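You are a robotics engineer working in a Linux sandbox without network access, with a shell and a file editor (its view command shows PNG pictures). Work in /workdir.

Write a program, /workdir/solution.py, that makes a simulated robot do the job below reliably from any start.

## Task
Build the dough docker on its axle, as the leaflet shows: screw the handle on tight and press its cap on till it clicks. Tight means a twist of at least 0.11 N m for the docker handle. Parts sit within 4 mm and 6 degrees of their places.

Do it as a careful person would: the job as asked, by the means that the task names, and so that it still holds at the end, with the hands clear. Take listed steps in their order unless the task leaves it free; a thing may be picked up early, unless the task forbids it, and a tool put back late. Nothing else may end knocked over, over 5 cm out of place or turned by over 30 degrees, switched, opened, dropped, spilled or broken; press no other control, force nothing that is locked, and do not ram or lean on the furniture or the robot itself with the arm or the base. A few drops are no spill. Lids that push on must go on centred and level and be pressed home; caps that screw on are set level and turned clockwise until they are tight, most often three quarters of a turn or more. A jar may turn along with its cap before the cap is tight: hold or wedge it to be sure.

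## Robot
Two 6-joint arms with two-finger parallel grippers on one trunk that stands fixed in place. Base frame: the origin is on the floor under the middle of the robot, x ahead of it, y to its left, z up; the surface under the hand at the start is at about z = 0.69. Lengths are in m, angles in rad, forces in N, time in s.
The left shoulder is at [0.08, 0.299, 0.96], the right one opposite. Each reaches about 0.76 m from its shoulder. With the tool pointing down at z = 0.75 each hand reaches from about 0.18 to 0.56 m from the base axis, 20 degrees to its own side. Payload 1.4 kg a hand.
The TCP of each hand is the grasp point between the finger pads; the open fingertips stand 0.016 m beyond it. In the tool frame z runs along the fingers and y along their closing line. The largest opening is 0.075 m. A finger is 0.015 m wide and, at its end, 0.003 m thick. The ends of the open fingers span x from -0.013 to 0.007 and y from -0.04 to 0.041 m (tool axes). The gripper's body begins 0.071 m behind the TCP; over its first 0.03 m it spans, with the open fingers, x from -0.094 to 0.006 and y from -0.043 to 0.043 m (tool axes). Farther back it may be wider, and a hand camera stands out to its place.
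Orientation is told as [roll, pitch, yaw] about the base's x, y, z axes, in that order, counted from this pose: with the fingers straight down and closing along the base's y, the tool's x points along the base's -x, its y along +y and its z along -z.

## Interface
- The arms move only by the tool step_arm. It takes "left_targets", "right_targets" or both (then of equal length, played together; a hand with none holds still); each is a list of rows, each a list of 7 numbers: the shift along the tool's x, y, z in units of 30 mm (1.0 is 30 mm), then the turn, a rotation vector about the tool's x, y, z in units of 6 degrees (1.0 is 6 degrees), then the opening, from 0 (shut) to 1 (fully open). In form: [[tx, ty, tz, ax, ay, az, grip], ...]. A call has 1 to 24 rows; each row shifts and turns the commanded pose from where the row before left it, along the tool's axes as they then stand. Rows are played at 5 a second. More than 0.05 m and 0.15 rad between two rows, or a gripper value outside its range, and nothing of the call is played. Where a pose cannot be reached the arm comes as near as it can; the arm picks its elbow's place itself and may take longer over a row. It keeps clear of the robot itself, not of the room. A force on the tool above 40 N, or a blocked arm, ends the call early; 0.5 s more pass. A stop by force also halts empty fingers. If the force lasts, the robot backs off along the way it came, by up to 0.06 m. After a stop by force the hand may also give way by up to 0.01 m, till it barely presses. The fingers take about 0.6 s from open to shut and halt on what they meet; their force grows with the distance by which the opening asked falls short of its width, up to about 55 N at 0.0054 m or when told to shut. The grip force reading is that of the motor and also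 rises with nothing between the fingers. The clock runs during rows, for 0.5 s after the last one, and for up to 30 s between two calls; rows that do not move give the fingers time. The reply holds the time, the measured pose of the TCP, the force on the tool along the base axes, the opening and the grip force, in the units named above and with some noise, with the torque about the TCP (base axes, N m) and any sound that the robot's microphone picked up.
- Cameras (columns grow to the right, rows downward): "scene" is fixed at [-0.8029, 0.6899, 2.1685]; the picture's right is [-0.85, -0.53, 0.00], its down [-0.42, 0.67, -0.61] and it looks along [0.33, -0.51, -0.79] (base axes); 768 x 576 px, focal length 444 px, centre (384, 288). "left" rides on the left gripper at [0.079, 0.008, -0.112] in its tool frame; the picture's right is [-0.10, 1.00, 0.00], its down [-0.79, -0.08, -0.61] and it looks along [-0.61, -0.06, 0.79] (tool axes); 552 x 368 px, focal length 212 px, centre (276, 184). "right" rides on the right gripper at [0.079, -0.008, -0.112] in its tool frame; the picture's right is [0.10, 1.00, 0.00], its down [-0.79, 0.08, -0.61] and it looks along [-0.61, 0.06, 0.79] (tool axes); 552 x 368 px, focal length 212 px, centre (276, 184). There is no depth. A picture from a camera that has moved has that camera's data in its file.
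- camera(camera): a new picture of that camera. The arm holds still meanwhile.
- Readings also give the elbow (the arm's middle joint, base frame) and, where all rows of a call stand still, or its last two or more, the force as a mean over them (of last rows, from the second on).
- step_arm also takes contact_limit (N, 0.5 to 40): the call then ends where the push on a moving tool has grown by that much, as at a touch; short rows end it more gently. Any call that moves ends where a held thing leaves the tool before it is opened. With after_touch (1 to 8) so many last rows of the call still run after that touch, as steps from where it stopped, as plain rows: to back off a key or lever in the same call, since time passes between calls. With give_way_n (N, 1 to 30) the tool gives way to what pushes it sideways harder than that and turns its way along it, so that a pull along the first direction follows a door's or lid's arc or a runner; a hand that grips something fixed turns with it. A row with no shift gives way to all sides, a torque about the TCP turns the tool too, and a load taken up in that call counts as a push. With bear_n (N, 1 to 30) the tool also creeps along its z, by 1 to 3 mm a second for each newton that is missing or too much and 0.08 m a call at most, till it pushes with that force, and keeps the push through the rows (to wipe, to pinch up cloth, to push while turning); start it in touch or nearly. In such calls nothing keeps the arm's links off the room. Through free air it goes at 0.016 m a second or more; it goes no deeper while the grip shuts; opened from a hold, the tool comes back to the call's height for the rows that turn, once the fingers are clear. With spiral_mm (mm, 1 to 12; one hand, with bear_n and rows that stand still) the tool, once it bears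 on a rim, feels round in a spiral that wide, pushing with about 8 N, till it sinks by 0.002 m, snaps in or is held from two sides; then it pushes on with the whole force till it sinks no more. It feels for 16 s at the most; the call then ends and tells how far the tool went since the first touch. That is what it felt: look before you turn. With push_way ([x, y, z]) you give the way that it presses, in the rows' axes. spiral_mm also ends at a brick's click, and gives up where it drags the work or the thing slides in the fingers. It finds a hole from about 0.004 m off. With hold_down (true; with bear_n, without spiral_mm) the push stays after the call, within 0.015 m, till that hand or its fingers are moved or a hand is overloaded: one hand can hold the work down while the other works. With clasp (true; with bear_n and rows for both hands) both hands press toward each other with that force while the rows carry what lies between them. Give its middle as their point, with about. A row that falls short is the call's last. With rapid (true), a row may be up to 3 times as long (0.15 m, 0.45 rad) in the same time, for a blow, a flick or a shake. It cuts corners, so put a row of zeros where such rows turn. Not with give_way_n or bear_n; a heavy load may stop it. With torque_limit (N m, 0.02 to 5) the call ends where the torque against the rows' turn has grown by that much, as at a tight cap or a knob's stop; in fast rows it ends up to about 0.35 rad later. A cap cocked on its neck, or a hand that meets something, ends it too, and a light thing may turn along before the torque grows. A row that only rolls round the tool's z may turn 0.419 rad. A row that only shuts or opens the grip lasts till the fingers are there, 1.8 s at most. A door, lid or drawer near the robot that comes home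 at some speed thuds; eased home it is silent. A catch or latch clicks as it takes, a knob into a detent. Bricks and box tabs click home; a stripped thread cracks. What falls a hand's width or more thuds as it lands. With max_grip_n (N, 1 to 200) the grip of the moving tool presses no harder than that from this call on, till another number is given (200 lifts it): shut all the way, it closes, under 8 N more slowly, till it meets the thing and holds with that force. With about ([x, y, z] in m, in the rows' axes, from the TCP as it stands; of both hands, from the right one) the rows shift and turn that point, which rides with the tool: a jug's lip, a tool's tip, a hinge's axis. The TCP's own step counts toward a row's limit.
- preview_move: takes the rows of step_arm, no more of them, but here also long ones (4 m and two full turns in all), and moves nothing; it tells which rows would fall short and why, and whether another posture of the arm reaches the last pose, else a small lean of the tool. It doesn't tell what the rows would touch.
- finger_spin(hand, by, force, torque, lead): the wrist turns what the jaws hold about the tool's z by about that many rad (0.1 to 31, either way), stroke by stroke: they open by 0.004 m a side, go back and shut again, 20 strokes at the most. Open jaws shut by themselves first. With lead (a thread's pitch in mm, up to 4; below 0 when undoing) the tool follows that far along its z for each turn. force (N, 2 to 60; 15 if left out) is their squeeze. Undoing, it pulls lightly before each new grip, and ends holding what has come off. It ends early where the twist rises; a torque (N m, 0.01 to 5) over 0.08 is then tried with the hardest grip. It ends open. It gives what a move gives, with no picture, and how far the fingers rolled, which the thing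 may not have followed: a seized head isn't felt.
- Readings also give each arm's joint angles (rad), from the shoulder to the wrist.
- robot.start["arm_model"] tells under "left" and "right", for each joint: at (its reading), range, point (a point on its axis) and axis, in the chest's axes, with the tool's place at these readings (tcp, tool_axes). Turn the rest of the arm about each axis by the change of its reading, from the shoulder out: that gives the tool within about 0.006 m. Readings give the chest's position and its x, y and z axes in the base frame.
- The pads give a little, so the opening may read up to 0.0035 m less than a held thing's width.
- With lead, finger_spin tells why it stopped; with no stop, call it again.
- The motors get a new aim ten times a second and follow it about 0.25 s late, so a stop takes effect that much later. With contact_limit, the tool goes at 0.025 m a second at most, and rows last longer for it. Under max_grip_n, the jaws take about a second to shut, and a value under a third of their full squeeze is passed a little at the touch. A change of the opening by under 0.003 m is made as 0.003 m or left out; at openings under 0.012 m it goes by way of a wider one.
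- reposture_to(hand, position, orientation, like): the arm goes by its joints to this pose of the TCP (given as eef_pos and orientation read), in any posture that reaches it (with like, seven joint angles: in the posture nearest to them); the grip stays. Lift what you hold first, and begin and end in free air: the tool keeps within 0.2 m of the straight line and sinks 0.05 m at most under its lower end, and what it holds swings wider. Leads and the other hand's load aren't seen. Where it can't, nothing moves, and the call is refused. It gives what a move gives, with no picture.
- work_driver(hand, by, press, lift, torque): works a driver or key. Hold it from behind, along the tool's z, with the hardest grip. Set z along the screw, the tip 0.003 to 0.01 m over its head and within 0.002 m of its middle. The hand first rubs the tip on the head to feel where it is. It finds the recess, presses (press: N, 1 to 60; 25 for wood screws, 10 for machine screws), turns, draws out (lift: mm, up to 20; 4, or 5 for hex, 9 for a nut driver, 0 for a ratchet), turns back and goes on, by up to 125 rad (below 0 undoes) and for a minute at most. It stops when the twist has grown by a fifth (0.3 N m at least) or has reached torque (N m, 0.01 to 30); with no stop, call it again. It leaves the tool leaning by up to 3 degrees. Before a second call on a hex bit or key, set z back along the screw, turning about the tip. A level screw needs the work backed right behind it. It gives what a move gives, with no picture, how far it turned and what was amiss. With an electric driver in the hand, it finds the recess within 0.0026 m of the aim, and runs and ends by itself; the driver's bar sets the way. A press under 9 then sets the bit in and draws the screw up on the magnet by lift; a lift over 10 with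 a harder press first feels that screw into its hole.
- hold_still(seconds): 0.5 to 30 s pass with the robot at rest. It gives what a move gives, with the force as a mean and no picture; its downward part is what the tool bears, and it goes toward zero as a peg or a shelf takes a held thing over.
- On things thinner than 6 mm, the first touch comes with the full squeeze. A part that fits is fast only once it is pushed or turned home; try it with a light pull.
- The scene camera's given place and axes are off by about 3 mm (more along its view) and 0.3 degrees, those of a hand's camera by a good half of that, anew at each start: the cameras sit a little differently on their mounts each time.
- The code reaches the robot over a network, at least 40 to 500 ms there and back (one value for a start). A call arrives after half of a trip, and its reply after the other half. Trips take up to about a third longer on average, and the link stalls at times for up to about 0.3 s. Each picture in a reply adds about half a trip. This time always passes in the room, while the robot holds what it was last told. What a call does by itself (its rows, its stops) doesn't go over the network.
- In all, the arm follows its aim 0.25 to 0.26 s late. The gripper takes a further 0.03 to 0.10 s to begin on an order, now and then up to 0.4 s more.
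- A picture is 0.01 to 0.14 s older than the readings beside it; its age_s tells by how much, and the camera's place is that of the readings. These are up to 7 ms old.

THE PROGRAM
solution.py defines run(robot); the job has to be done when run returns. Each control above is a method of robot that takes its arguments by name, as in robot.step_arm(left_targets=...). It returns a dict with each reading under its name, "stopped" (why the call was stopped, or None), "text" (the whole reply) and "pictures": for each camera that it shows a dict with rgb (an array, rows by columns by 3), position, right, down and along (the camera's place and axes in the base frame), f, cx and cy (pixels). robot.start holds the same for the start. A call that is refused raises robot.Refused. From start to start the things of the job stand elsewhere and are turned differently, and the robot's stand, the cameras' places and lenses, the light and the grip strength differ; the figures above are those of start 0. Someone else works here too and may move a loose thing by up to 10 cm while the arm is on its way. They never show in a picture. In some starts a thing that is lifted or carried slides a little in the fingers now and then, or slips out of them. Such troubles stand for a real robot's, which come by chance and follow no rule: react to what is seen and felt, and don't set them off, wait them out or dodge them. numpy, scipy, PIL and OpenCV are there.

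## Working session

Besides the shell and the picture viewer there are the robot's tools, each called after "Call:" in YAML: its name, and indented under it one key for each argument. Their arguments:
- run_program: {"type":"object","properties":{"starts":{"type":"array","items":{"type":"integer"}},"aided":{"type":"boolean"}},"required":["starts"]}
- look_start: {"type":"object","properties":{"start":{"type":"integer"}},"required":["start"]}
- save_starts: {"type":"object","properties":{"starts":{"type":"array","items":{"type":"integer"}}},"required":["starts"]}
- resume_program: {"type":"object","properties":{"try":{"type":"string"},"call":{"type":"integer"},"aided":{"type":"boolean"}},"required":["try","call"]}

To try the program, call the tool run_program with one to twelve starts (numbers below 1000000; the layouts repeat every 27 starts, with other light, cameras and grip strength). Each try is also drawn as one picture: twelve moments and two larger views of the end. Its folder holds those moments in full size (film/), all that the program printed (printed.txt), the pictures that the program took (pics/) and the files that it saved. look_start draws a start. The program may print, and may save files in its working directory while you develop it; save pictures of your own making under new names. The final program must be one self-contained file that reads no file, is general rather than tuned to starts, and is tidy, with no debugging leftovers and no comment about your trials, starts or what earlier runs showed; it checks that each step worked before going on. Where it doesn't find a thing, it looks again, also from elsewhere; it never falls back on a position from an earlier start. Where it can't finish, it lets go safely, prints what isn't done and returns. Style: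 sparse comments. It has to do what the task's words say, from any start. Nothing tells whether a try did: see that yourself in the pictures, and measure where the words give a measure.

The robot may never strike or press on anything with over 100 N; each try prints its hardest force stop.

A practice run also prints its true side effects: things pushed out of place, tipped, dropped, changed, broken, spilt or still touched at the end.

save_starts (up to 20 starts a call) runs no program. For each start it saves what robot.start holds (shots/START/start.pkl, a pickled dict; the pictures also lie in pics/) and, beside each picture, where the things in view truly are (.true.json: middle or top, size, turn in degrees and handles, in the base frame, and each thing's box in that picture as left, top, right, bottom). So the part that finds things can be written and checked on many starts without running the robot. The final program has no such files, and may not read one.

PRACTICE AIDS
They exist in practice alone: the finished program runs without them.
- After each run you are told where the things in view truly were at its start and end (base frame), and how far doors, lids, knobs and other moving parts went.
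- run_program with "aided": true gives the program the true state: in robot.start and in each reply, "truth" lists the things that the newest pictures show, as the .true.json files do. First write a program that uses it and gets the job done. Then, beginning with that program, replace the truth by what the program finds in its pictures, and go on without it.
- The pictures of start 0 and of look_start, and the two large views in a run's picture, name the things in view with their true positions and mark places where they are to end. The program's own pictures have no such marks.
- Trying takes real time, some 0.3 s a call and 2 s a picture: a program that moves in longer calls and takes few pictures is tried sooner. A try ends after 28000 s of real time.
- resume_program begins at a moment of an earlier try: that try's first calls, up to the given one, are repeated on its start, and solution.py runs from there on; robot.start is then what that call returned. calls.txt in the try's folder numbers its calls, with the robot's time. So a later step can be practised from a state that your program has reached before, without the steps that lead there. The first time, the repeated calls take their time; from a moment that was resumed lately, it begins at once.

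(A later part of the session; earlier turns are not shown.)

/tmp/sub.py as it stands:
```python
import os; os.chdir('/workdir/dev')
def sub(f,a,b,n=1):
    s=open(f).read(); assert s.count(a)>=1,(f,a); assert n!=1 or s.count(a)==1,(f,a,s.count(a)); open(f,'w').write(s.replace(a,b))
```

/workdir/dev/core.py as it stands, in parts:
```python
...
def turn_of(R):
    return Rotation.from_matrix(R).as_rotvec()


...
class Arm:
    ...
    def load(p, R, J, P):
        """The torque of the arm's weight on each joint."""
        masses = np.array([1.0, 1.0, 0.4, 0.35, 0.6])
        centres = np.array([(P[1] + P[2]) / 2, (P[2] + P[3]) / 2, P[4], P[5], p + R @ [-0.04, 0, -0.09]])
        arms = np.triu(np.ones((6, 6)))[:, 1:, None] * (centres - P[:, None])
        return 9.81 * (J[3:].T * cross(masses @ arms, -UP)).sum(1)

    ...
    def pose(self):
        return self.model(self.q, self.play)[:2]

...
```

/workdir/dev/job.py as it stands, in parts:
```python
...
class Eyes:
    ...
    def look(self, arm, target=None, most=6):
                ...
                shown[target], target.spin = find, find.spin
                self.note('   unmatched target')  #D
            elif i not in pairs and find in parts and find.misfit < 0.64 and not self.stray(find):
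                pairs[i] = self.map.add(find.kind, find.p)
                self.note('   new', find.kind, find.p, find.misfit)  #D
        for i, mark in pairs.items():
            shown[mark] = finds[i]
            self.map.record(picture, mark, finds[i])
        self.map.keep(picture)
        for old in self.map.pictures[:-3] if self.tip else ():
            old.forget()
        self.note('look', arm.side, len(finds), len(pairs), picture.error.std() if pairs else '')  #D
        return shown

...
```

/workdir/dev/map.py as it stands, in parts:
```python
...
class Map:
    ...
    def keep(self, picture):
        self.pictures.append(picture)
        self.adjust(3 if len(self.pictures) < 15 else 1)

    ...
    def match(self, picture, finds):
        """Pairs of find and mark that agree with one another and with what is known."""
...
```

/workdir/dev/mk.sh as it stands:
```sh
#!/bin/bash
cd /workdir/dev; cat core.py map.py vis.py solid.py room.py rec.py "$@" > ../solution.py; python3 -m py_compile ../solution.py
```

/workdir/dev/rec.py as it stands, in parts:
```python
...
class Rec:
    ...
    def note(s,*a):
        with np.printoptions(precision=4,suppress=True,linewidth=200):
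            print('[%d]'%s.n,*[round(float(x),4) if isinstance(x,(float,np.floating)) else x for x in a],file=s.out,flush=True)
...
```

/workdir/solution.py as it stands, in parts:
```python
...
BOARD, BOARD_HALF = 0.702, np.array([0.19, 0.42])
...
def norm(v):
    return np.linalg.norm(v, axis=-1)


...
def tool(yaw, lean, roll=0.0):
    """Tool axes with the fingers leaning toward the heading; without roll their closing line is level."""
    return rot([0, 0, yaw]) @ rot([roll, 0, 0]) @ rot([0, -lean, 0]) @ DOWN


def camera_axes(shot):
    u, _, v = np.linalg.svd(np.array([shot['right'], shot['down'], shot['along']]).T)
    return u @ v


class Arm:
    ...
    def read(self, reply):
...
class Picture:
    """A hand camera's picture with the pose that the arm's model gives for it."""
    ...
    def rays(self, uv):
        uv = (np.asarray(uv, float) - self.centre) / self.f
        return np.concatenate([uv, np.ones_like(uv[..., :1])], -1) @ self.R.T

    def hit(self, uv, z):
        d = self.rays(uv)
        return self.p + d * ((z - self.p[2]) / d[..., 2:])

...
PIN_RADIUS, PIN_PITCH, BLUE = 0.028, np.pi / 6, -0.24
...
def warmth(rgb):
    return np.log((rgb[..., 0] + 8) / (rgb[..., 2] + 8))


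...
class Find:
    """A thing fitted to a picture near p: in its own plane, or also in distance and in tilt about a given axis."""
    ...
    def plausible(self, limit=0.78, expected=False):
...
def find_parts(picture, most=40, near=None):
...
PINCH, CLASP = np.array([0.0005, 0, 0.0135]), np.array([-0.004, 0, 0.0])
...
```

```bash
cd /workdir; cat > /tmp/t70.py <<'EOF'
import sys,glob,json,re,numpy as np
run=glob.glob('/workdir/runs/'+sys.argv[1])[0]
calls=[l.split() for l in open(run+'/calls.txt')]
cams=[(int(c[0]),float(c[1])) for c in calls if c[3]=='camera']
fs=sorted(glob.glob(run+'/pics/*.json'),key=lambda f:int(f.split('/')[-1].split('_')[0]))[3:]
print(len(cams),len(fs))
last=0
for f in fs:
    j=json.load(open(f)); n=f.split('/')[-1]
    p=np.array(j['position']); R=np.array([j['right'],j['down'],j['along']]).T
    s=1 if 'left' in n else -1
    E=np.array([[-0.10*s,1,0],[-0.79,-0.08*s,-0.61],[-0.61,-0.06*s,0.79]]).T
    T=R@E.T; tcp=p-T@[0.079,0.008*s,-0.112]
    k=int(n.split('_')[0])
    print(n[:-5],k-last,np.round(tcp,3),'yaw %.2f'%np.arctan2(-T[0,1],T[1,1]),end=' | ' if len(sys.argv)>2 else '\n'); last=k
EOF
python3 /tmp/t70.py 039_start1004 | awk '{printf "%s%s", $0, (NR%2?"   |   ":"\n")}' | sed 's/  */ /g'
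```

```text
176 176 | 010_left 10 [0.261 0.074 0.998] yaw -1.03
013_left 3 [0.342 0.013 0.996] yaw -0.29 | 017_left 4 [0.37 0.175 0.991] yaw -0.98
021_left 4 [0.398 0.146 0.984] yaw -0.04 | 024_left 3 [0.313 0.226 0.973] yaw -0.57
027_left 3 [0.434 0.348 0.988] yaw 0.53 | 030_left 3 [0.329 0.408 0.995] yaw 0.38
035_right 5 [ 0.259 -0.077 1.001] yaw 1.05 | 038_right 3 [ 0.343 -0.004 0.997] yaw 0.29
042_right 4 [ 0.371 -0.165 0.991] yaw 0.98 | 046_right 4 [ 0.39 -0.14 0.99] yaw 0.03
049_right 3 [ 0.305 -0.217 0.979] yaw 0.57 | 052_right 3 [ 0.424 -0.33 0.989] yaw -0.52
054_right 2 [ 0.323 -0.388 1. ] yaw -0.37 | 060_left 6 [0.354 0.122 0.916] yaw -0.02
065_left 5 [0.48 0.156 0.771] yaw -0.62 | 080_left 15 [0.484 0.152 0.712] yaw -0.61
097_left 17 [0.295 0.085 0.782] yaw -0.86 | 109_left 12 [0.297 0.083 0.726] yaw -0.86
112_left 3 [0.298 0.085 0.78 ] yaw -0.86 | 116_left 4 [0.306 0.061 0.83 ] yaw -0.30
118_left 2 [0.313 0.07 0.781] yaw -0.54 | 125_left 7 [0.314 0.068 0.726] yaw -0.53
129_left 4 [0.313 0.069 0.78 ] yaw -0.54 | 132_left 3 [0.407 0.134 0.972] yaw -0.76
134_left 2 [0.415 0.141 0.948] yaw -0.76 | 143_left 9 [0.408 0.135 0.973] yaw -0.76
145_left 2 [0.407 0.135 0.949] yaw -0.76 | 156_left 11 [0.375 0.17 0.891] yaw -0.77
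158_left 2 [0.422 0.236 0.782] yaw -0.65 | 168_left 10 [0.429 0.235 0.74 ] yaw -0.66
175_left 7 [0.424 0.233 0.729] yaw -0.66 | 179_left 4 [0.426 0.233 0.784] yaw -0.66
182_left 3 [0.409 0.132 0.979] yaw -0.76 | 184_left 2 [0.41 0.132 0.954] yaw -0.76
194_left 10 [0.376 0.17 0.894] yaw -0.76 | 198_left 4 [0.368 0.016 0.783] yaw -0.71
204_left 6 [0.369 0.016 0.726] yaw -0.71 | 207_left 3 [0.37 0.015 0.783] yaw -0.71
211_left 4 [0.407 0.135 0.976] yaw -0.76 | 213_left 2 [0.407 0.132 0.949] yaw -0.76
223_left 10 [0.375 0.168 0.892] yaw -0.76 | 227_right 4 [0.305 0.254 0.783] yaw 1.02
239_right 12 [0.306 0.256 0.741] yaw 1.01 | 249_right 10 [0.304 0.255 0.73 ] yaw 1.00
252_right 3 [0.31 0.256 0.792] yaw 0.99 | 255_right 3 [0.344 0.003 0.78 ] yaw 0.77
262_right 7 [0.345 0.003 0.783] yaw 0.77 | 267_left 5 [ 0.34 -0.011 0.783] yaw -0.75
278_left 11 [ 0.345 -0.017 0.743] yaw -0.74 | 284_left 6 [ 0.342 -0.014 0.731] yaw -0.74
287_left 3 [ 0.345 -0.015 0.786] yaw -0.74 | 291_left 4 [0.408 0.133 0.976] yaw -0.76
293_left 2 [0.41 0.131 0.955] yaw -0.76 | 301_left 8 [0.377 0.166 0.897] yaw -0.76
305_left 4 [0.52 0.016 0.783] yaw -0.20 | 311_left 6 [0.518 0.018 0.727] yaw -0.20
318_left 7 [0.514 0.018 0.726] yaw -0.20 | 321_left 3 [0.517 0.017 0.785] yaw -0.20
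325_left 4 [0.405 0.137 0.976] yaw -0.76 | 327_left 2 [0.404 0.136 0.951] yaw -0.76
335_left 8 [0.372 0.172 0.893] yaw -0.76 | 338_left 3 [0.565 0.285 0.782] yaw 0.09
348_left 10 [0.568 0.286 0.742] yaw 0.08 | 355_left 7 [0.568 0.285 0.731] yaw 0.08
358_left 3 [0.569 0.283 0.787] yaw 0.08 | 360_left 2 [0.411 0.131 0.979] yaw -0.76
363_left 3 [0.411 0.132 0.955] yaw -0.76 | 371_left 8 [0.376 0.168 0.897] yaw -0.76
374_left 3 [ 0.424 -0.06 0.781] yaw -0.75 | 380_left 6 [ 0.423 -0.065 0.727] yaw -0.75
384_left 4 [ 0.424 -0.065 0.783] yaw -0.75 | 386_left 2 [0.408 0.134 0.975] yaw -0.76
388_left 2 [0.407 0.134 0.951] yaw -0.76 | 396_left 8 [0.374 0.169 0.896] yaw -0.76
399_left 3 [0.353 0.372 0.784] yaw 0.20 | 408_left 9 [0.359 0.373 0.74 ] yaw 0.20
413_left 5 [0.359 0.374 0.732] yaw 0.20 | 416_left 3 [0.36 0.372 0.788] yaw 0.20
419_left 3 [0.413 0.131 0.978] yaw -0.77 | 421_left 2 [0.413 0.13 0.954] yaw -0.78
430_left 9 [0.376 0.166 0.894] yaw -0.78 | 433_left 3 [ 0.507 -0.052 0.781] yaw -0.64
443_left 10 [ 0.505 -0.052 0.726] yaw -0.64 | 447_left 4 [ 0.508 -0.053 0.786] yaw -0.64
450_left 3 [0.408 0.134 0.976] yaw -0.76 | 452_left 2 [0.408 0.135 0.951] yaw -0.76
460_left 8 [0.375 0.171 0.893] yaw -0.77 | 463_left 3 [0.552 0.405 0.782] yaw 0.26
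474_left 11 [0.559 0.408 0.745] yaw 0.26 | 480_left 6 [0.558 0.408 0.732] yaw 0.26
490_left 10 [0.556 0.408 0.731] yaw 0.27 | 493_left 3 [0.557 0.408 0.788] yaw 0.26
495_left 2 [0.409 0.132 0.977] yaw -0.76 | 497_left 2 [0.41 0.134 0.955] yaw -0.76
509_left 12 [0.379 0.166 0.902] yaw -0.76 | 512_left 3 [ 0.438 -0.136 0.783] yaw -0.82
519_left 7 [ 0.44 -0.137 0.728] yaw -0.82 | 530_left 11 [ 0.438 -0.135 0.727] yaw -0.82
533_left 3 [ 0.441 -0.137 0.788] yaw -0.82 | 536_left 3 [0.406 0.134 0.973] yaw -0.76
538_left 2 [0.407 0.135 0.949] yaw -0.76 | 547_left 9 [0.373 0.172 0.904] yaw -0.76
550_left 3 [0.402 0.471 0.783] yaw 0.43 | 560_left 10 [0.41 0.475 0.742] yaw 0.42
565_left 5 [0.407 0.475 0.732] yaw 0.42 | 568_left 3 [0.408 0.474 0.789] yaw 0.42
571_left 3 [0.41 0.129 0.98 ] yaw -0.78 | 573_left 2 [0.411 0.132 0.956] yaw -0.76
583_left 10 [0.378 0.166 0.918] yaw -0.77 | 588_right 5 [ 0.51 -0.109 0.774] yaw 0.36
596_right 8 [ 0.518 -0.11 0.72 ] yaw 0.35 | 599_right 3 [ 0.519 -0.114 0.776] yaw 0.35
601_right 2 [0.349 0.001 0.778] yaw 0.76 | 608_right 7 [ 0.345 -0.005 0.777] yaw 0.76
613_left 5 [ 0.342 -0.021 0.781] yaw -0.81 | 620_left 7 [ 0.343 -0.021 0.727] yaw -0.81
623_left 3 [ 0.345 -0.02 0.783] yaw -0.80 | 626_left 3 [0.411 0.127 0.975] yaw -0.77
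628_left 2 [0.413 0.126 0.95 ] yaw -0.77 | 637_left 9 [0.375 0.169 0.924] yaw -0.76
640_left 3 [0.458 0.566 0.783] yaw 0.50 | 650_left 10 [0.464 0.567 0.743] yaw 0.50
654_left 4 [0.466 0.567 0.734] yaw 0.50 | 661_left 7 [0.465 0.567 0.733] yaw 0.50
670_left 9 [0.462 0.565 0.732] yaw 0.50 | 673_left 3 [0.461 0.565 0.787] yaw 0.51
676_left 3 [0.408 0.133 0.98 ] yaw -0.78 | 678_left 2 [0.41 0.132 0.954] yaw -0.76
691_left 13 [0.378 0.167 0.936] yaw -0.77 | 694_left 3 [0.304 0.168 0.781] yaw -1.28
702_left 8 [0.309 0.167 0.732] yaw -1.28 | 709_left 7 [0.302 0.18 0.726] yaw -1.25
720_left 11 [0.307 0.171 0.728] yaw -1.27 | 727_left 7 [0.308 0.172 0.784] yaw -1.27
731_left 4 [0.409 0.132 0.975] yaw -0.76 | 733_left 2 [0.41 0.131 0.951] yaw -0.77
742_left 9 [0.379 0.168 0.942] yaw -0.77 | 745_right 3 [ 0.476 -0.184 0.789] yaw -0.02
747_right 2 [ 0.481 -0.184 0.757] yaw -0.15 | 749_right 2 [ 0.481 -0.183 0.736] yaw -0.15
752_right 3 [ 0.481 -0.186 0.788] yaw -0.15 | 754_right 2 [ 0.349 -0. 0.792] yaw 0.74
760_right 6 [ 0.341 -0.012 0.78 ] yaw 0.73 | 766_left 6 [ 0.347 -0.02 0.799] yaw -0.92
768_left 2 [ 0.344 -0.021 0.766] yaw -0.84 | 770_left 2 [ 0.346 -0.02 0.745] yaw -0.84
776_left 6 [ 0.347 -0.02 0.801] yaw -0.84 | 779_left 3 [0.408 0.128 0.991] yaw 0.36
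781_left 2 [0.405 0.137 0.965] yaw 0.36 | 787_left 6 [0.408 0.13 0.989] yaw 0.37
789_left 2 [0.407 0.13 0.964] yaw 0.36 | 799_left 10 [0.395 0.185 0.966] yaw -1.22
877_left 78 [0.361 0.114 0.968] yaw 0.28 | 880_left 3 [0.483 0.177 0.763] yaw 0.96
892_left 12 [0.486 0.172 0.713] yaw 0.98 | 898_left 6 [0.342 0.214 0.887] yaw -0.40
901_left 3 [0.489 0.143 0.777] yaw -0.66 | 903_left 2 [0.482 0.144 0.739] yaw -0.65
908_left 5 [0.491 0.239 0.776] yaw -0.66 | 911_left 3 [0.471 0.24 0.833] yaw 0.31
915_left 4 [0.471 0.206 0.777] yaw -1.85 | 927_left 12 [0.468 0.207 0.718] yaw -1.84
930_left 3 [0.472 0.205 0.775] yaw -1.84 | 933_left 3 [0.434 0.139 1.038] yaw -0.78
936_left 3 [0.448 0.133 1.013] yaw -0.77 | 944_left 8 [0.513 0.246 0.788] yaw -0.46
951_left 7 [0.513 0.243 0.791] yaw -0.47 | 954_left 3 [0.472 0.225 0.834] yaw 0.28
956_left 2 [0.52 0.238 0.785] yaw -0.12 | 962_left 6 [0.52 0.238 0.725] yaw -0.12
965_left 3 [0.522 0.238 0.783] yaw -0.12 | 968_left 3 [0.411 0.129 1.034] yaw -0.77
970_left 2 [0.415 0.135 1.009] yaw -0.77 | 979_left 9 [0.412 0.133 1.034] yaw -0.76
981_left 2 [0.411 0.132 1.009] yaw -0.76 | 
```

```bash
cd /workdir; cat > /tmp/t71.py <<'EOF'
import sys,glob,cv2,numpy as np
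run=glob.glob('/workdir/runs/'+sys.argv[1])[0]; cols=int(sys.argv[3]); sc=float(sys.argv[4]); l,t,r,b=map(int,sys.argv[5].split(',')); ims=[]
ids=[]
for a in sys.argv[6:]:
    if '-' in a: x,y=map(int,a.split('-')); ids+=range(x,y+1)
    else: ids.append(int(a))
for i in ids:
    for f in glob.glob(run+'/pics/%03d_*.png'%i):
        im=np.ascontiguousarray(cv2.imread(f)[t:b,l:r][::-1,::-1]); im=cv2.resize(im,None,fx=sc,fy=sc,interpolation=cv2.INTER_CUBIC)
        cv2.putText(im,f.split('/')[-1][:-4],(3,14),0,0.5,(0,255,255),1); ims.append(im)
while len(ims)%cols: ims.append(ims[0]*0)
cv2.imwrite(sys.argv[2],np.vstack([np.hstack(ims[i:i+cols]) for i in range(0,len(ims),cols)]))
EOF
python3 /tmp/t71.py 039_start1004 /tmp/v152.png 4 1.0 100,20,460,300 60-97 877-981
```

```text
(no output)
```

View /tmp/v152.png

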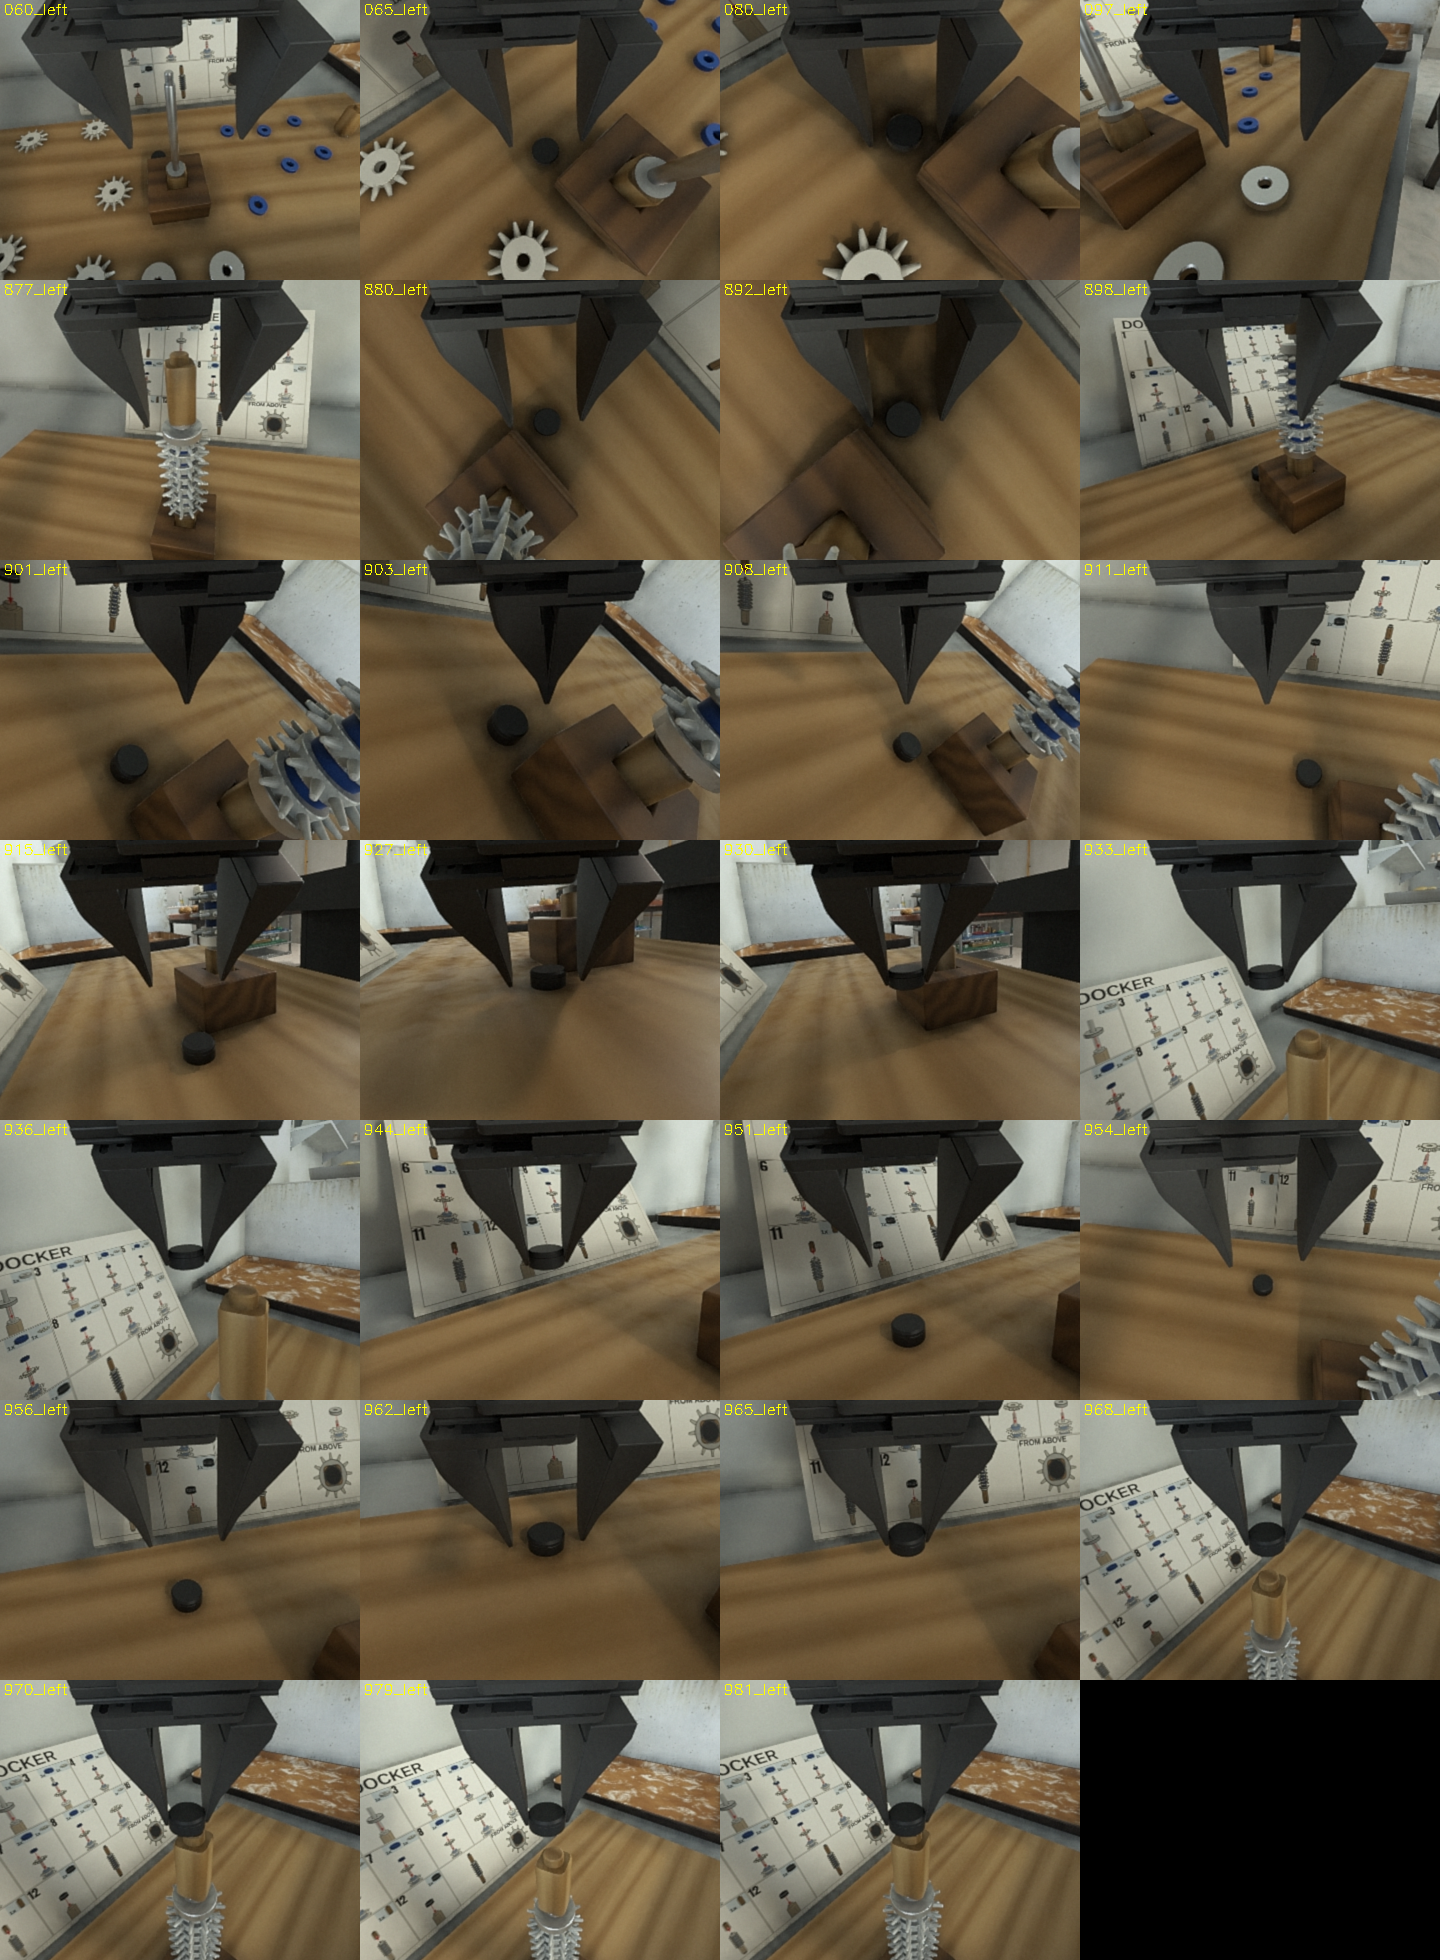

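```bash
cd /workdir; cat > /tmp/t72.py <<'EOF'
import sys,glob,json,cv2,numpy as np
sys.path.insert(0,'/workdir')
exec(open(sys.argv[1] if len(sys.argv)>1 else '/workdir/solution.py').read())
class Stub:
    play=np.zeros(6)
    def __init__(s,j,side,width):
        s.width=width; s.R=camera_axes(j); s.p=np.array(j['position']); k=1 if side=='left' else -1
        E=np.array([[-0.10*k,1,0],[-0.79,-0.08*k,-0.61],[-0.61,-0.06*k,0.79]]).T; u,_,v=np.linalg.svd(E); E=u@v
        s.T=s.R@E.T; s.tcp=s.p-s.T@[0.079,0.008*k,-0.112]
    def model(s,q,play): return s.tcp,s.T,None,s.p,s.R,None
def load(run,n,width):
    f=glob.glob('/workdir/runs/%s/pics/%03d_*.json'%(run,n))[0]; j=json.load(open(f)); j['rgb']=cv2.imread(f[:-4]+'png')[...,::-1]
    return Picture(j,Stub(j,'left' if 'left' in f else 'right',width),None)
def uv(x,y): return np.array([460-1-x,300-1-y],float)
if __name__=='__main__':
  for n,x,y in ((65,185,151),(80,184,132),(880,186,142),(892,182,139),(927,187,136),(962,185,138)):
    P=load('039_start1004',n,0.047)
    ray=P.rays(uv(x,y)); ray/=norm(ray)
    z=BOARD+0.006 if n in(65,880) else (P.tcp+P.tool@PINCH)[2]+0.002
    p=P.hit(uv(x,y),z)
    for d in ([0,0,0],[0.002,0.001,0],[-0.002,0.002,0]):
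        f=Find(P,'cap',p+d,reach=0.009)
        print(n,'misfit %.2f'%f.misfit,f.plausible(1.0,True),(f.p-p).round(4),f.colour,f.side,f.ground,'top %.2f side %.2f warm %.2f %.2f'%(f.colour.sum()/f.ground.sum(),f.side.sum()/f.ground.sum(),warmth(f.colour),warmth(f.ground)))
    print('   parts',[(g.kind,round(g.misfit,2),(g.p-p).round(3)) for g in find_parts(P,6,p)])
  for n in (930,933,936,944,965,968):
    P=load('039_start1004',n,0.0245)
    lean=np.arcsin(np.hypot(*P.tool[:2,2])); ax=tool(0,lean).T
    for d in (-0.004,-0.002,0,0.002,0.004):
        h=PINCH+ax@[d,0,0.002]
        f=Find(P,'cap',P.tcp+P.tool@h,P.tool@ax,spin=PIN_PITCH/2)
        print(n,'lean %.2f misfit %.2f'%(lean,f.misfit),(((f.p-P.tcp)@P.tool-PINCH)@ax*1e3).round(1))
EOF
python3 /tmp/t72.py
```

```text
65 misfit 0.73 True [-0.0012  0.0006  0.    ] [25. 26. 24.] [37. 31. 21.] [62. 50. 31.] top 0.52 side 0.62 warm 0.03 0.58
65 misfit 0.73 True [-0.0013  0.0006  0.    ] [25. 26. 24.] [37. 31. 21.] [62. 49. 30.] top 0.53 side 0.63 warm 0.03 0.61
65 misfit 0.73 True [-0.0013  0.0006  0.    ] [25. 26. 24.] [37. 31. 21.] [62. 50. 30.] top 0.53 side 0.63 warm 0.03 0.61
   parts [('cap', np.float32(0.73), array([-0.001,  0.001,  0.   ])), ('wheel', np.float32(0.58), array([-0.052,  0.067, -0.002])), ('wheel', np.float32(0.65), array([-0.079, -0.055, -0.002])), ('wheel', np.float32(0.52), array([ 0.085,  0.119, -0.002])), ('spacer', np.float32(0.64), array([-0.095, -0.131, -0.002]))]
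80 misfit 0.85 True [-0.0007  0.0025  0.    ] [18. 18. 17.] [35. 29. 20.] [32. 25. 15.] top 0.74 side 1.17 warm 0.04 0.55
80 misfit 0.85 True [-0.0007  0.0025  0.    ] [18. 18. 17.] [35. 29. 20.] [32. 25. 15.] top 0.74 side 1.17 warm 0.04 0.55
80 misfit 0.85 True [-0.0007  0.0025  0.    ] [18. 18. 17.] [35. 29. 20.] [33. 26. 15.] top 0.72 side 1.14 warm 0.04 0.58
   parts [('flange', np.float32(0.74), array([-0.042,  0.066,  0.006])), ('flange', np.float32(0.67), array([-0.088, -0.068,  0.006])), ('wheel', np.float32(0.73), array([0.08 , 0.118, 0.006])), ('spacer', np.float32(0.76), array([-0.094, -0.123,  0.005]))]
880 misfit 0.74 True [-0.0001  0.0007  0.    ] [26. 27. 25.] [29. 24. 16.] [56. 45. 27.] top 0.61 side 0.54 warm 0.03 0.60
880 misfit 0.74 True [-0.0001  0.0007  0.    ] [26. 27. 25.] [29. 24. 16.] [55. 44. 26.] top 0.62 side 0.55 warm 0.03 0.62
880 misfit 0.74 True [-0.0001  0.0007  0.    ] [26. 27. 25.] [29. 24. 16.] [55. 44. 26.] top 0.62 side 0.55 warm 0.03 0.62
   parts [('cap', np.float32(0.74), array([-0.   ,  0.001,  0.   ]))]
892 misfit 0.80 True [ 0.0005 -0.0012  0.    ] [27. 28. 26.] [9. 9. 5.] [43. 35. 21.] top 0.82 side 0.23 warm 0.03 0.56
892 misfit 0.82 True [-0.0006 -0.0014  0.    ] [27. 28. 26.] [8.  6.5 3. ] [40. 32. 20.] top 0.88 side 0.19 warm 0.03 0.54
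892 misfit 0.83 True [-0.0006 -0.0014  0.    ] [27. 28. 26.] [9. 7. 3.] [42. 34. 21.] top 0.84 side 0.20 warm 0.03 0.54
   parts [('flange', np.float32(0.77), array([ 0.142, -0.041,  0.002]))]
927 misfit 0.73 False [-0.0018 -0.0014  0.    ] [37. 35. 31.] [15. 14. 10.] [44. 35. 22.] top 1.02 side 0.39 warm 0.14 0.55
927 misfit 0.73 False [-0.0018 -0.0014  0.    ] [37. 35. 31.] [15. 14. 10.] [45.  35.  22.5] top 1.00 side 0.38 warm 0.14 0.55
927 misfit 0.73 False [-0.0018 -0.0014  0.    ] [37. 35. 31.] [15. 14. 10.] [45. 35. 23.] top 1.00 side 0.38 warm 0.14 0.54
   parts []
962 misfit 0.78 True [ 0.0004 -0.0002  0.    ] [31. 31. 28.] [23. 21. 16.] [78. 59. 36.] top 0.52 side 0.35 warm 0.08 0.67
962 misfit 0.78 True [ 0.0004 -0.0002  0.    ] [31. 31. 28.] [23. 21. 16.] [77. 59. 35.] top 0.53 side 0.35 warm 0.08 0.68
962 misfit 0.78 True [ 0.0004 -0.0002  0.    ] [31. 31. 28.] [23. 21. 16.] [78. 60. 36.] top 0.52 side 0.34 warm 0.08 0.67
   parts [('cap', np.float32(0.76), array([ 0.094,  0.008, -0.007]))]
930 lean 0.71 misfit 0.64 [-5.6 -2.6  2. ]
930 lean 0.71 misfit 0.64 [-5.6 -2.6  2. ]
930 lean 0.71 misfit 0.64 [-5.6 -2.6  2. ]
930 lean 0.71 misfit 0.64 [-5.6 -2.6  2. ]
930 lean 0.71 misfit 0.63 [-5.8 -3.   2. ]
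933 lean 0.80 misfit 0.62 [-7.7 -0.5  2. ]
933 lean 0.80 misfit 0.62 [-7.7 -0.5  2. ]
933 lean 0.80 misfit 0.62 [-7.7 -0.5  2. ]
933 lean 0.80 misfit 0.62 [-7.7 -0.5  2. ]
933 lean 0.80 misfit 0.62 [-7.7 -0.5  2. ]
936 lean 0.80 misfit 0.61 [-8.  -0.3  2. ]
936 lean 0.80 misfit 0.61 [-8.  -0.3  2. ]
936 lean 0.80 misfit 0.61 [-8.  -0.3  2. ]
936 lean 0.80 misfit 0.61 [-8.  -0.3  2. ]
936 lean 0.80 misfit 0.61 [-8.  -0.3  2. ]
944 lean 0.80 misfit 0.72 [-8.3  0.8  2. ]
944 lean 0.80 misfit 0.73 [-8.3  0.8  2. ]
944 lean 0.80 misfit 0.73 [-8.3  0.8  2. ]
944 lean 0.80 misfit 0.72 [-8.3  0.8  2. ]
944 lean 0.80 misfit 0.72 [-8.3  0.8  2. ]
965 lean 0.44 misfit 0.71 [-5.  -1.3  2. ]
965 lean 0.44 misfit 0.71 [-5.  -1.3  2. ]
965 lean 0.44 misfit 0.71 [-5.  -1.3  2. ]
965 lean 0.44 misfit 0.71 [-5.  -1.3  2. ]
965 lean 0.44 misfit 0.71 [-5.  -1.3  2. ]
968 lean 0.44 misfit 0.70 [-5.  -1.6  2. ]
968 lean 0.44 misfit 0.70 [-5.  -1.6  2. ]
968 lean 0.44 misfit 0.70 [-5.  -1.6  2. ]
968 lean 0.44 misfit 0.70 [-5.  -1.6  2. ]
968 lean 0.44 misfit 0.70 [-5.  -1.6  2. ]
```

```bash
cd /workdir; for s in 1000 1001 1002 1003 1005 1006 1007; do echo "== $s"; python3 /tmp/t70.py 039_start$s | tail -26 | awk '{printf "%s%s", $0, (NR%3?"  |  ":"\n")}' | sed 's/  */ /g'; echo; done
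```

```text
== 1000
792_left 2 [0.454 0.031 0.948] yaw -0.79 | 800_left 8 [0.418 0.065 0.938] yaw -0.80 | 805_right 5 [ 0.527 -0.285 0.785] yaw 0.01
807_right 2 [ 0.529 -0.287 0.755] yaw -0.11 | 809_right 2 [ 0.528 -0.286 0.731] yaw -0.11 | 815_right 6 [ 0.528 -0.285 0.787] yaw -0.10
818_right 3 [ 0.35 -0.034 0.785] yaw 0.71 | 824_right 6 [ 0.343 -0.042 0.776] yaw 0.71 | 829_left 5 [ 0.34 -0.039 0.798] yaw -0.96
831_left 2 [ 0.337 -0.043 0.764] yaw -0.91 | 833_left 2 [ 0.339 -0.042 0.742] yaw -0.91 | 838_left 5 [ 0.34 -0.043 0.8 ] yaw -0.91
841_left 3 [0.452 0.029 0.988] yaw 0.18 | 843_left 2 [0.452 0.035 0.967] yaw 0.18 | 851_left 8 [0.455 0.032 0.991] yaw 0.19
853_left 2 [0.456 0.032 0.966] yaw 0.18 | 864_left 11 [0.448 0.08 0.969] yaw -1.39 | 952_left 88 [0.41 0.042 0.969] yaw -0.29
956_left 4 [ 0.398 -0.071 0.777] yaw 0.78 | 968_left 12 [ 0.4 -0.076 0.723] yaw 0.78 | 976_left 8 [ 0.397 -0.074 0.722] yaw 0.78
979_left 3 [ 0.402 -0.074 0.779] yaw 0.78 | 982_left 3 [0.453 0.032 1.031] yaw -0.80 | 984_left 2 [0.457 0.033 1.008] yaw -0.80
991_left 7 [0.454 0.034 1.032] yaw -0.80 | 993_left 2 [0.455 0.034 1.009] yaw -0.80 | 
== 1001
759_left 3 [0.457 0.049 0.961] yaw -0.75 | 761_left 2 [0.463 0.046 0.939] yaw -0.75 | 768_left 7 [0.431 0.079 0.932] yaw -0.75
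773_right 5 [ 0.531 -0.287 0.794] yaw -0.04 | 775_right 2 [ 0.534 -0.284 0.761] yaw -0.03 | 777_right 2 [ 0.533 -0.284 0.737] yaw -0.03
784_right 7 [ 0.533 -0.286 0.791] yaw -0.04 | 787_right 3 [0.343 0.006 0.793] yaw 0.73 | 793_right 6 [ 0.336 -0.005 0.787] yaw 0.74
798_left 5 [0.346 0. 0.79 ] yaw -0.74 | 800_left 2 [ 0.345 -0.004 0.755] yaw -0.76 | 802_left 2 [ 0.345 -0.004 0.734] yaw -0.75
808_left 6 [ 0.345 -0.002 0.788] yaw -0.76 | 812_left 4 [0.463 0.044 0.979] yaw 0.25 | 814_left 2 [0.463 0.05 0.956] yaw 0.25
821_left 7 [0.465 0.044 0.98 ] yaw 0.26 | 823_left 2 [0.464 0.044 0.957] yaw 0.26 | 833_left 10 [0.449 0.092 0.958] yaw -1.33
930_left 97 [0.413 0.042 0.959] yaw 0.14 | 932_left 2 [ 0.429 -0.093 0.777] yaw -0.78 | 940_left 8 [ 0.426 -0.098 0.72 ] yaw -0.79
943_left 3 [ 0.429 -0.098 0.775] yaw -0.79 | 946_left 3 [0.461 0.051 1.02 ] yaw -0.75 | 948_left 2 [0.463 0.052 0.999] yaw -0.76
954_left 6 [0.46 0.05 1.022] yaw -0.75 | 956_left 2 [0.461 0.049 0.998] yaw -0.75 | 
== 1002
703_left 3 [0.458 0.146 0.965] yaw -0.82 | 705_left 2 [0.457 0.143 0.941] yaw -0.82 | 713_left 8 [0.423 0.178 0.933] yaw -0.82
718_right 5 [ 0.533 -0.185 0.789] yaw 0.03 | 720_right 2 [ 0.534 -0.187 0.757] yaw 0.09 | 722_right 2 [ 0.531 -0.185 0.734] yaw 0.09
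731_right 9 [ 0.538 -0.186 0.792] yaw 0.09 | 733_right 2 [0.352 0. 0.792] yaw 0.84 | 739_right 6 [ 0.345 -0.01 0.783] yaw 0.84
744_left 5 [ 0.342 -0.006 0.793] yaw -0.93 | 746_left 2 [ 0.342 -0.009 0.761] yaw -0.83 | 748_left 2 [ 0.342 -0.009 0.738] yaw -0.83
752_left 4 [ 0.342 -0.006 0.792] yaw -0.83 | 755_left 3 [0.458 0.141 0.982] yaw 0.39 | 757_left 2 [0.456 0.146 0.957] yaw 0.38
766_left 9 [0.457 0.142 0.981] yaw 0.39 | 768_left 2 [0.459 0.143 0.952] yaw 0.39 | 778_left 10 [0.44 0.186 0.959] yaw -1.19
854_left 76 [0.412 0.146 0.96 ] yaw -0.14 | 856_left 2 [0.434 0.001 0.777] yaw -0.69 | 862_left 6 [ 0.434 -0. 0.721] yaw -0.69
865_left 3 [0.436 0.002 0.777] yaw -0.69 | 868_left 3 [0.461 0.144 1.025] yaw -0.83 | 870_left 2 [0.463 0.145 1. ] yaw -0.83
879_left 9 [0.46 0.145 1.025] yaw -0.82 | 881_left 2 [0.461 0.145 1.001] yaw -0.82 | 
== 1003
674_left 2 [ 0.459 -0.008 0.943] yaw -0.81 | 683_left 9 [0.423 0.026 0.935] yaw -0.81 | 687_right 4 [ 0.531 -0.335 0.792] yaw -0.06
689_right 2 [ 0.529 -0.335 0.761] yaw -0.02 | 691_right 2 [ 0.528 -0.335 0.738] yaw -0.02 | 699_right 8 [ 0.527 -0.335 0.791] yaw -0.02
702_right 3 [0.341 0.031 0.793] yaw 0.82 | 709_right 7 [0.343 0.031 0.797] yaw 0.82 | 715_left 6 [0.343 0.023 0.789] yaw -0.76
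717_left 2 [0.344 0.024 0.756] yaw -0.73 | 719_left 2 [0.344 0.023 0.733] yaw -0.73 | 724_left 5 [0.343 0.024 0.788] yaw -0.73
727_left 3 [ 0.456 -0.009 0.98 ] yaw 0.10 | 729_left 2 [ 0.455 -0.003 0.957] yaw 0.09 | 736_left 7 [ 0.456 -0.009 0.979] yaw 0.10
738_left 2 [ 0.456 -0.01 0.956] yaw 0.10 | 748_left 10 [0.454 0.041 0.958] yaw -1.47 | 823_left 75 [ 0.405 -0.008 0.963] yaw 0.03
825_left 2 [ 0.376 -0.149 0.772] yaw -0.99 | 832_left 7 [ 0.374 -0.151 0.719] yaw -0.99 | 838_left 6 [ 0.375 -0.148 0.719] yaw -0.99
841_left 3 [ 0.376 -0.149 0.776] yaw -0.99 | 844_left 3 [ 0.457 -0.008 1.022] yaw -0.81 | 846_left 2 [ 0.461 -0.005 1.001] yaw -0.81
852_left 6 [ 0.457 -0.007 1.025] yaw -0.81 | 854_left 2 [ 0.458 -0.006 1.001] yaw -0.80 | 
== 1005
657_right 5 [ 0.576 -0.186 0.786] yaw -0.01 | 659_right 2 [ 0.579 -0.186 0.755] yaw -0.09 | 661_right 2 [ 0.58 -0.185 0.736] yaw -0.09
667_right 6 [ 0.577 -0.187 0.79 ] yaw -0.09 | 669_right 2 [ 0.354 -0.006 0.793] yaw 0.76 | 675_right 6 [ 0.347 -0.016 0.786] yaw 0.75
680_left 5 [0.365 0.008 0.787] yaw -0.87 | 686_right 6 [ 0.344 -0.015 0.83 ] yaw 1.14 | 688_right 2 [ 0.342 -0.002 0.83 ] yaw 0.34
693_left 5 [ 0.357 -0.003 0.79 ] yaw 0.75 | 695_left 2 [ 0.358 -0.002 0.759] yaw 0.90 | 697_left 2 [ 0.358 -0.001 0.737] yaw 0.89
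700_left 3 [0.356 0. 0.79 ] yaw 0.88 | 703_left 3 [0.51 0.142 0.976] yaw 0.45 | 705_left 2 [0.506 0.146 0.953] yaw 0.44
714_left 9 [0.51 0.143 0.977] yaw 0.46 | 716_left 2 [0.51 0.143 0.954] yaw 0.45 | 729_left 13 [0.487 0.187 0.954] yaw -1.12
806_left 77 [0.462 0.131 0.957] yaw 0.31 | 808_left 2 [0.435 0.035 0.767] yaw -0.62 | 814_left 6 [0.434 0.032 0.716] yaw -0.62
817_left 3 [0.436 0.032 0.773] yaw -0.61 | 820_left 3 [0.51 0.144 1.02 ] yaw -0.79 | 822_left 2 [0.511 0.144 0.997] yaw -0.79
831_left 9 [0.509 0.145 1.021] yaw -0.78 | 833_left 2 [0.509 0.146 0.996] yaw -0.78 | 
== 1006
762_right 2 [ 0.534 -0.288 0.739] yaw -0.06 | 766_right 4 [ 0.53 -0.288 0.791] yaw -0.06 | 768_right 2 [0.344 0.003 0.794] yaw 0.82
775_right 7 [ 0.339 -0.006 0.787] yaw 0.82 | 781_left 6 [ 0.343 -0.007 0.793] yaw -0.73 | 783_left 2 [ 0.344 -0.009 0.761] yaw -0.68
785_left 2 [ 0.344 -0.01 0.738] yaw -0.68 | 791_left 6 [ 0.343 -0.006 0.791] yaw -0.68 | 794_left 3 [0.456 0.042 0.981] yaw 0.21
796_left 2 [0.457 0.049 0.958] yaw 0.21 | 803_left 7 [0.457 0.043 0.981] yaw 0.21 | 805_left 2 [0.459 0.042 0.958] yaw 0.21
814_left 9 [0.448 0.091 0.962] yaw -1.36 | 891_left 77 [0.409 0.039 0.962] yaw 0.07 | 896_right 5 [ 0.493 -0.057 0.776] yaw 2.17
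908_right 12 [ 0.492 -0.055 0.722] yaw 2.16 | 912_right 4 [ 0.494 -0.055 0.78 ] yaw 2.16 | 916_right 4 [ 0.344 -0.002 0.78 ] yaw 0.86
923_right 7 [ 0.335 -0.003 0.781] yaw 0.87 | 928_left 5 [ 0.343 -0.006 0.777] yaw -0.83 | 934_left 6 [ 0.34 -0.005 0.721] yaw -0.83
937_left 3 [ 0.342 -0.003 0.776] yaw -0.82 | 940_left 3 [0.457 0.048 1.025] yaw -0.78 | 942_left 2 [0.46 0.047 1.002] yaw -0.79
950_left 8 [0.457 0.046 1.025] yaw -0.79 | 952_left 2 [0.458 0.045 1.003] yaw -0.79 | 
== 1007
909_left 2 [0.47 0.482 0.827] yaw 0.00 | 913_right 4 [ 0.436 -0.183 0.788] yaw 0.05 | 915_right 2 [ 0.437 -0.184 0.755] yaw -0.05
917_right 2 [ 0.438 -0.184 0.732] yaw -0.05 | 923_right 6 [ 0.435 -0.184 0.789] yaw -0.05 | 925_right 2 [0.352 0.005 0.79 ] yaw 0.80
931_right 6 [ 0.344 -0.007 0.782] yaw 0.79 | 936_left 5 [0.343 0.001 0.789] yaw -0.75 | 939_left 3 [ 0.345 -0.002 0.756] yaw -0.87
941_left 2 [ 0.346 -0.001 0.736] yaw -0.87 | 945_left 4 [ 0.346 -0.001 0.79 ] yaw -0.87 | 948_left 3 [0.355 0.141 0.985] yaw 0.27
950_left 2 [0.354 0.149 0.959] yaw 0.27 | 962_left 12 [0.354 0.144 0.98 ] yaw 0.27 | 964_left 2 [0.357 0.142 0.959] yaw 0.27
972_left 8 [0.355 0.143 0.983] yaw 0.27 | 974_left 2 [0.359 0.141 0.958] yaw 0.27 | 984_left 10 [0.344 0.191 0.963] yaw -1.30
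1060_left 76 [0.312 0.15 0.956] yaw -0.20 | 1063_left 3 [ 0.295 -0.017 0.775] yaw -1.12 | 1069_left 6 [ 0.294 -0.016 0.719] yaw -1.12
1072_left 3 [ 0.297 -0.013 0.775] yaw -1.11 | 1075_left 3 [0.357 0.144 1.027] yaw -0.81 | 1077_left 2 [0.359 0.149 1. ] yaw -0.80
1082_left 5 [0.356 0.147 1.023] yaw -0.81 | 1084_left 2 [0.356 0.142 1.001] yaw -0.80 | 
```

```bash
cd /workdir; cat > /tmp/t73.py <<'EOF'
import glob,re,numpy as np,collections
rows=[]
for f in sorted(glob.glob('runs/03[1-8]_start*/notes.txt')):
    for l in open(f):
        m=re.match(r'\[(\d+)\]\s+held (\S+) \[(.*?)\] \S+ \S+ w (\S+) (.*)',l)
        if m:
            d=np.array(m[3].split(),float); rows.append((f[5:18],int(m[1]),float(m[2]),d,float(m[4]),m[5]))
for name,lo,hi in (('wheel',0.03,0.035),('flange',0.036,0.041),('small',0.02,0.027)):
    R=[r for r in rows if lo<r[4]<hi and r[2]<=0.93 and 'handle' not in r[5]]
    D=np.abs([r[3] for r in R]); print(name,len(R),np.percentile(D[:,0],[50,95,99,100]).round(1),np.percentile(D[:,1],[50,95,99,100]).round(1))
    for r in R:
        if abs(r[3][0])>7 or abs(r[3][1])>3.5: print('   ',r[0],r[1],r[2],r[3].round(1),r[5][:50])
EOF
python3 /tmp/t73.py
```

```text
wheel 825 [0.2 1.6 2.3 3.5] [0.2 0.7 1.  1.5]
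flange 444 [ 0.1  1.6  5.8 10.5] [0.1 1.2 2.  3.2]
    031_start12/n 824 0.813 [10.5 -2.4 -0. ] TRUE flange d=[  3.3 -11.4  -0.5] yaw -68.0 tilt 1
    037_start80/n 116 0.8635 [-9.1  1.4 -0. ] TRUE flange d=[-8.2  7.7  8.1] yaw -100.0 tilt 1
    038_start114/ 56 0.8737 [-8.3  1.2 -0. ] TRUE flange d=[ 4.3 10.8  8.7] yaw -118.0 tilt 1
small 1022 [0.3 2.4 8.  8.5] [0.2 0.9 1.6 3.4]
    031_start12/n 413 0.6273 [ 7.9 -0.5 -0. ] TRUE ring d=[ 4.2 -4.9  0.6] yaw 26.0 tilt 0
    031_start12/n 476 0.6539 [ 8.4 -0.4 -0. ] TRUE ring d=[ 4.7 -4.8  0. ] yaw 135.0 tilt 0
    031_start19/n 409 0.5576 [ 8.2 -1.3  0. ] TRUE ring d=[-3.3 -8.1 -0. ] yaw 121.0 tilt 0
    031_start39/n 167 0.7227 [ 8.1 -0.9  0. ] TRUE ring d=[ 4.6 -3.9 -0.8] yaw -38.0 tilt 0
    031_start47/n 131 0.7012 [ 8.4 -0.4  0. ] TRUE ring d=[-4.6 -0.2  1.6] yaw -152.0 tilt 0
    036_start14/n 348 0.6752 [ 8.1 -0.4  0. ] TRUE ring d=[-2.7  5.6 -0.7] yaw 62.0 tilt 0
    036_start14/n 649 0.6781 [ 8.3 -0.6 -0. ] TRUE ring d=[-2.7  6.2  1.3] yaw 25.0 tilt 0
    036_start66/n 187 0.6659 [ 8. -1.  0.] TRUE ring d=[ 3.5 -5.1  0.2] yaw -38.0 tilt 0
    037_start56/n 250 0.8433 [ 8.1 -0.4 -0. ] TRUE ring d=[ 5.8 -9.1  1. ] yaw -46.0 tilt 0
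    037_start56/n 252 0.6473 [-8.2  0.7 -0. ] TRUE ring d=[ 2.6 -3.2  0.4] yaw -43.0 tilt 0
    037_start64/n 500 0.9238 [-7.8  3.3 -0. ] TRUE ring d=[-8.  10.3  1.4] yaw -35.0 tilt 0
    037_start64/n 537 0.7437 [ 8.5 -0.3  0. ] TRUE ring d=[-5.7  4.7  1.5] yaw -29.0 tilt 1
    037_start71/n 828 0.7261 [-7.   0.5  0. ] TRUE ring d=[-9.2  1.4  0.7] yaw -29.0 tilt 0
    037_start71/n 831 0.6416 [ 8.1 -0.1 -0. ] TRUE ring d=[-0.1  2.9  0.2] yaw -82.0 tilt 1
```

```bash
cd /workdir; cat > /tmp/e4.py <<'EOF'
from sub import *
sub('job.py',"""        self.map.keep(picture)
""","""        before = arm.pose()  #D
        self.map.keep(picture)
        if self.tip and norm(arm.pose()[0] - before[0]) > 0.004: self.note('JUMP', (arm.pose()[0] - before[0]) * 1e3, turn_of(arm.pose()[1] @ before[1].T), [m.kind for m, _, _ in picture.seen], picture.error)  #D
""")
EOF
PYTHONPATH=/tmp python3 /tmp/e4.py; dev/mk.sh job.py
```

```text
(no output)
```

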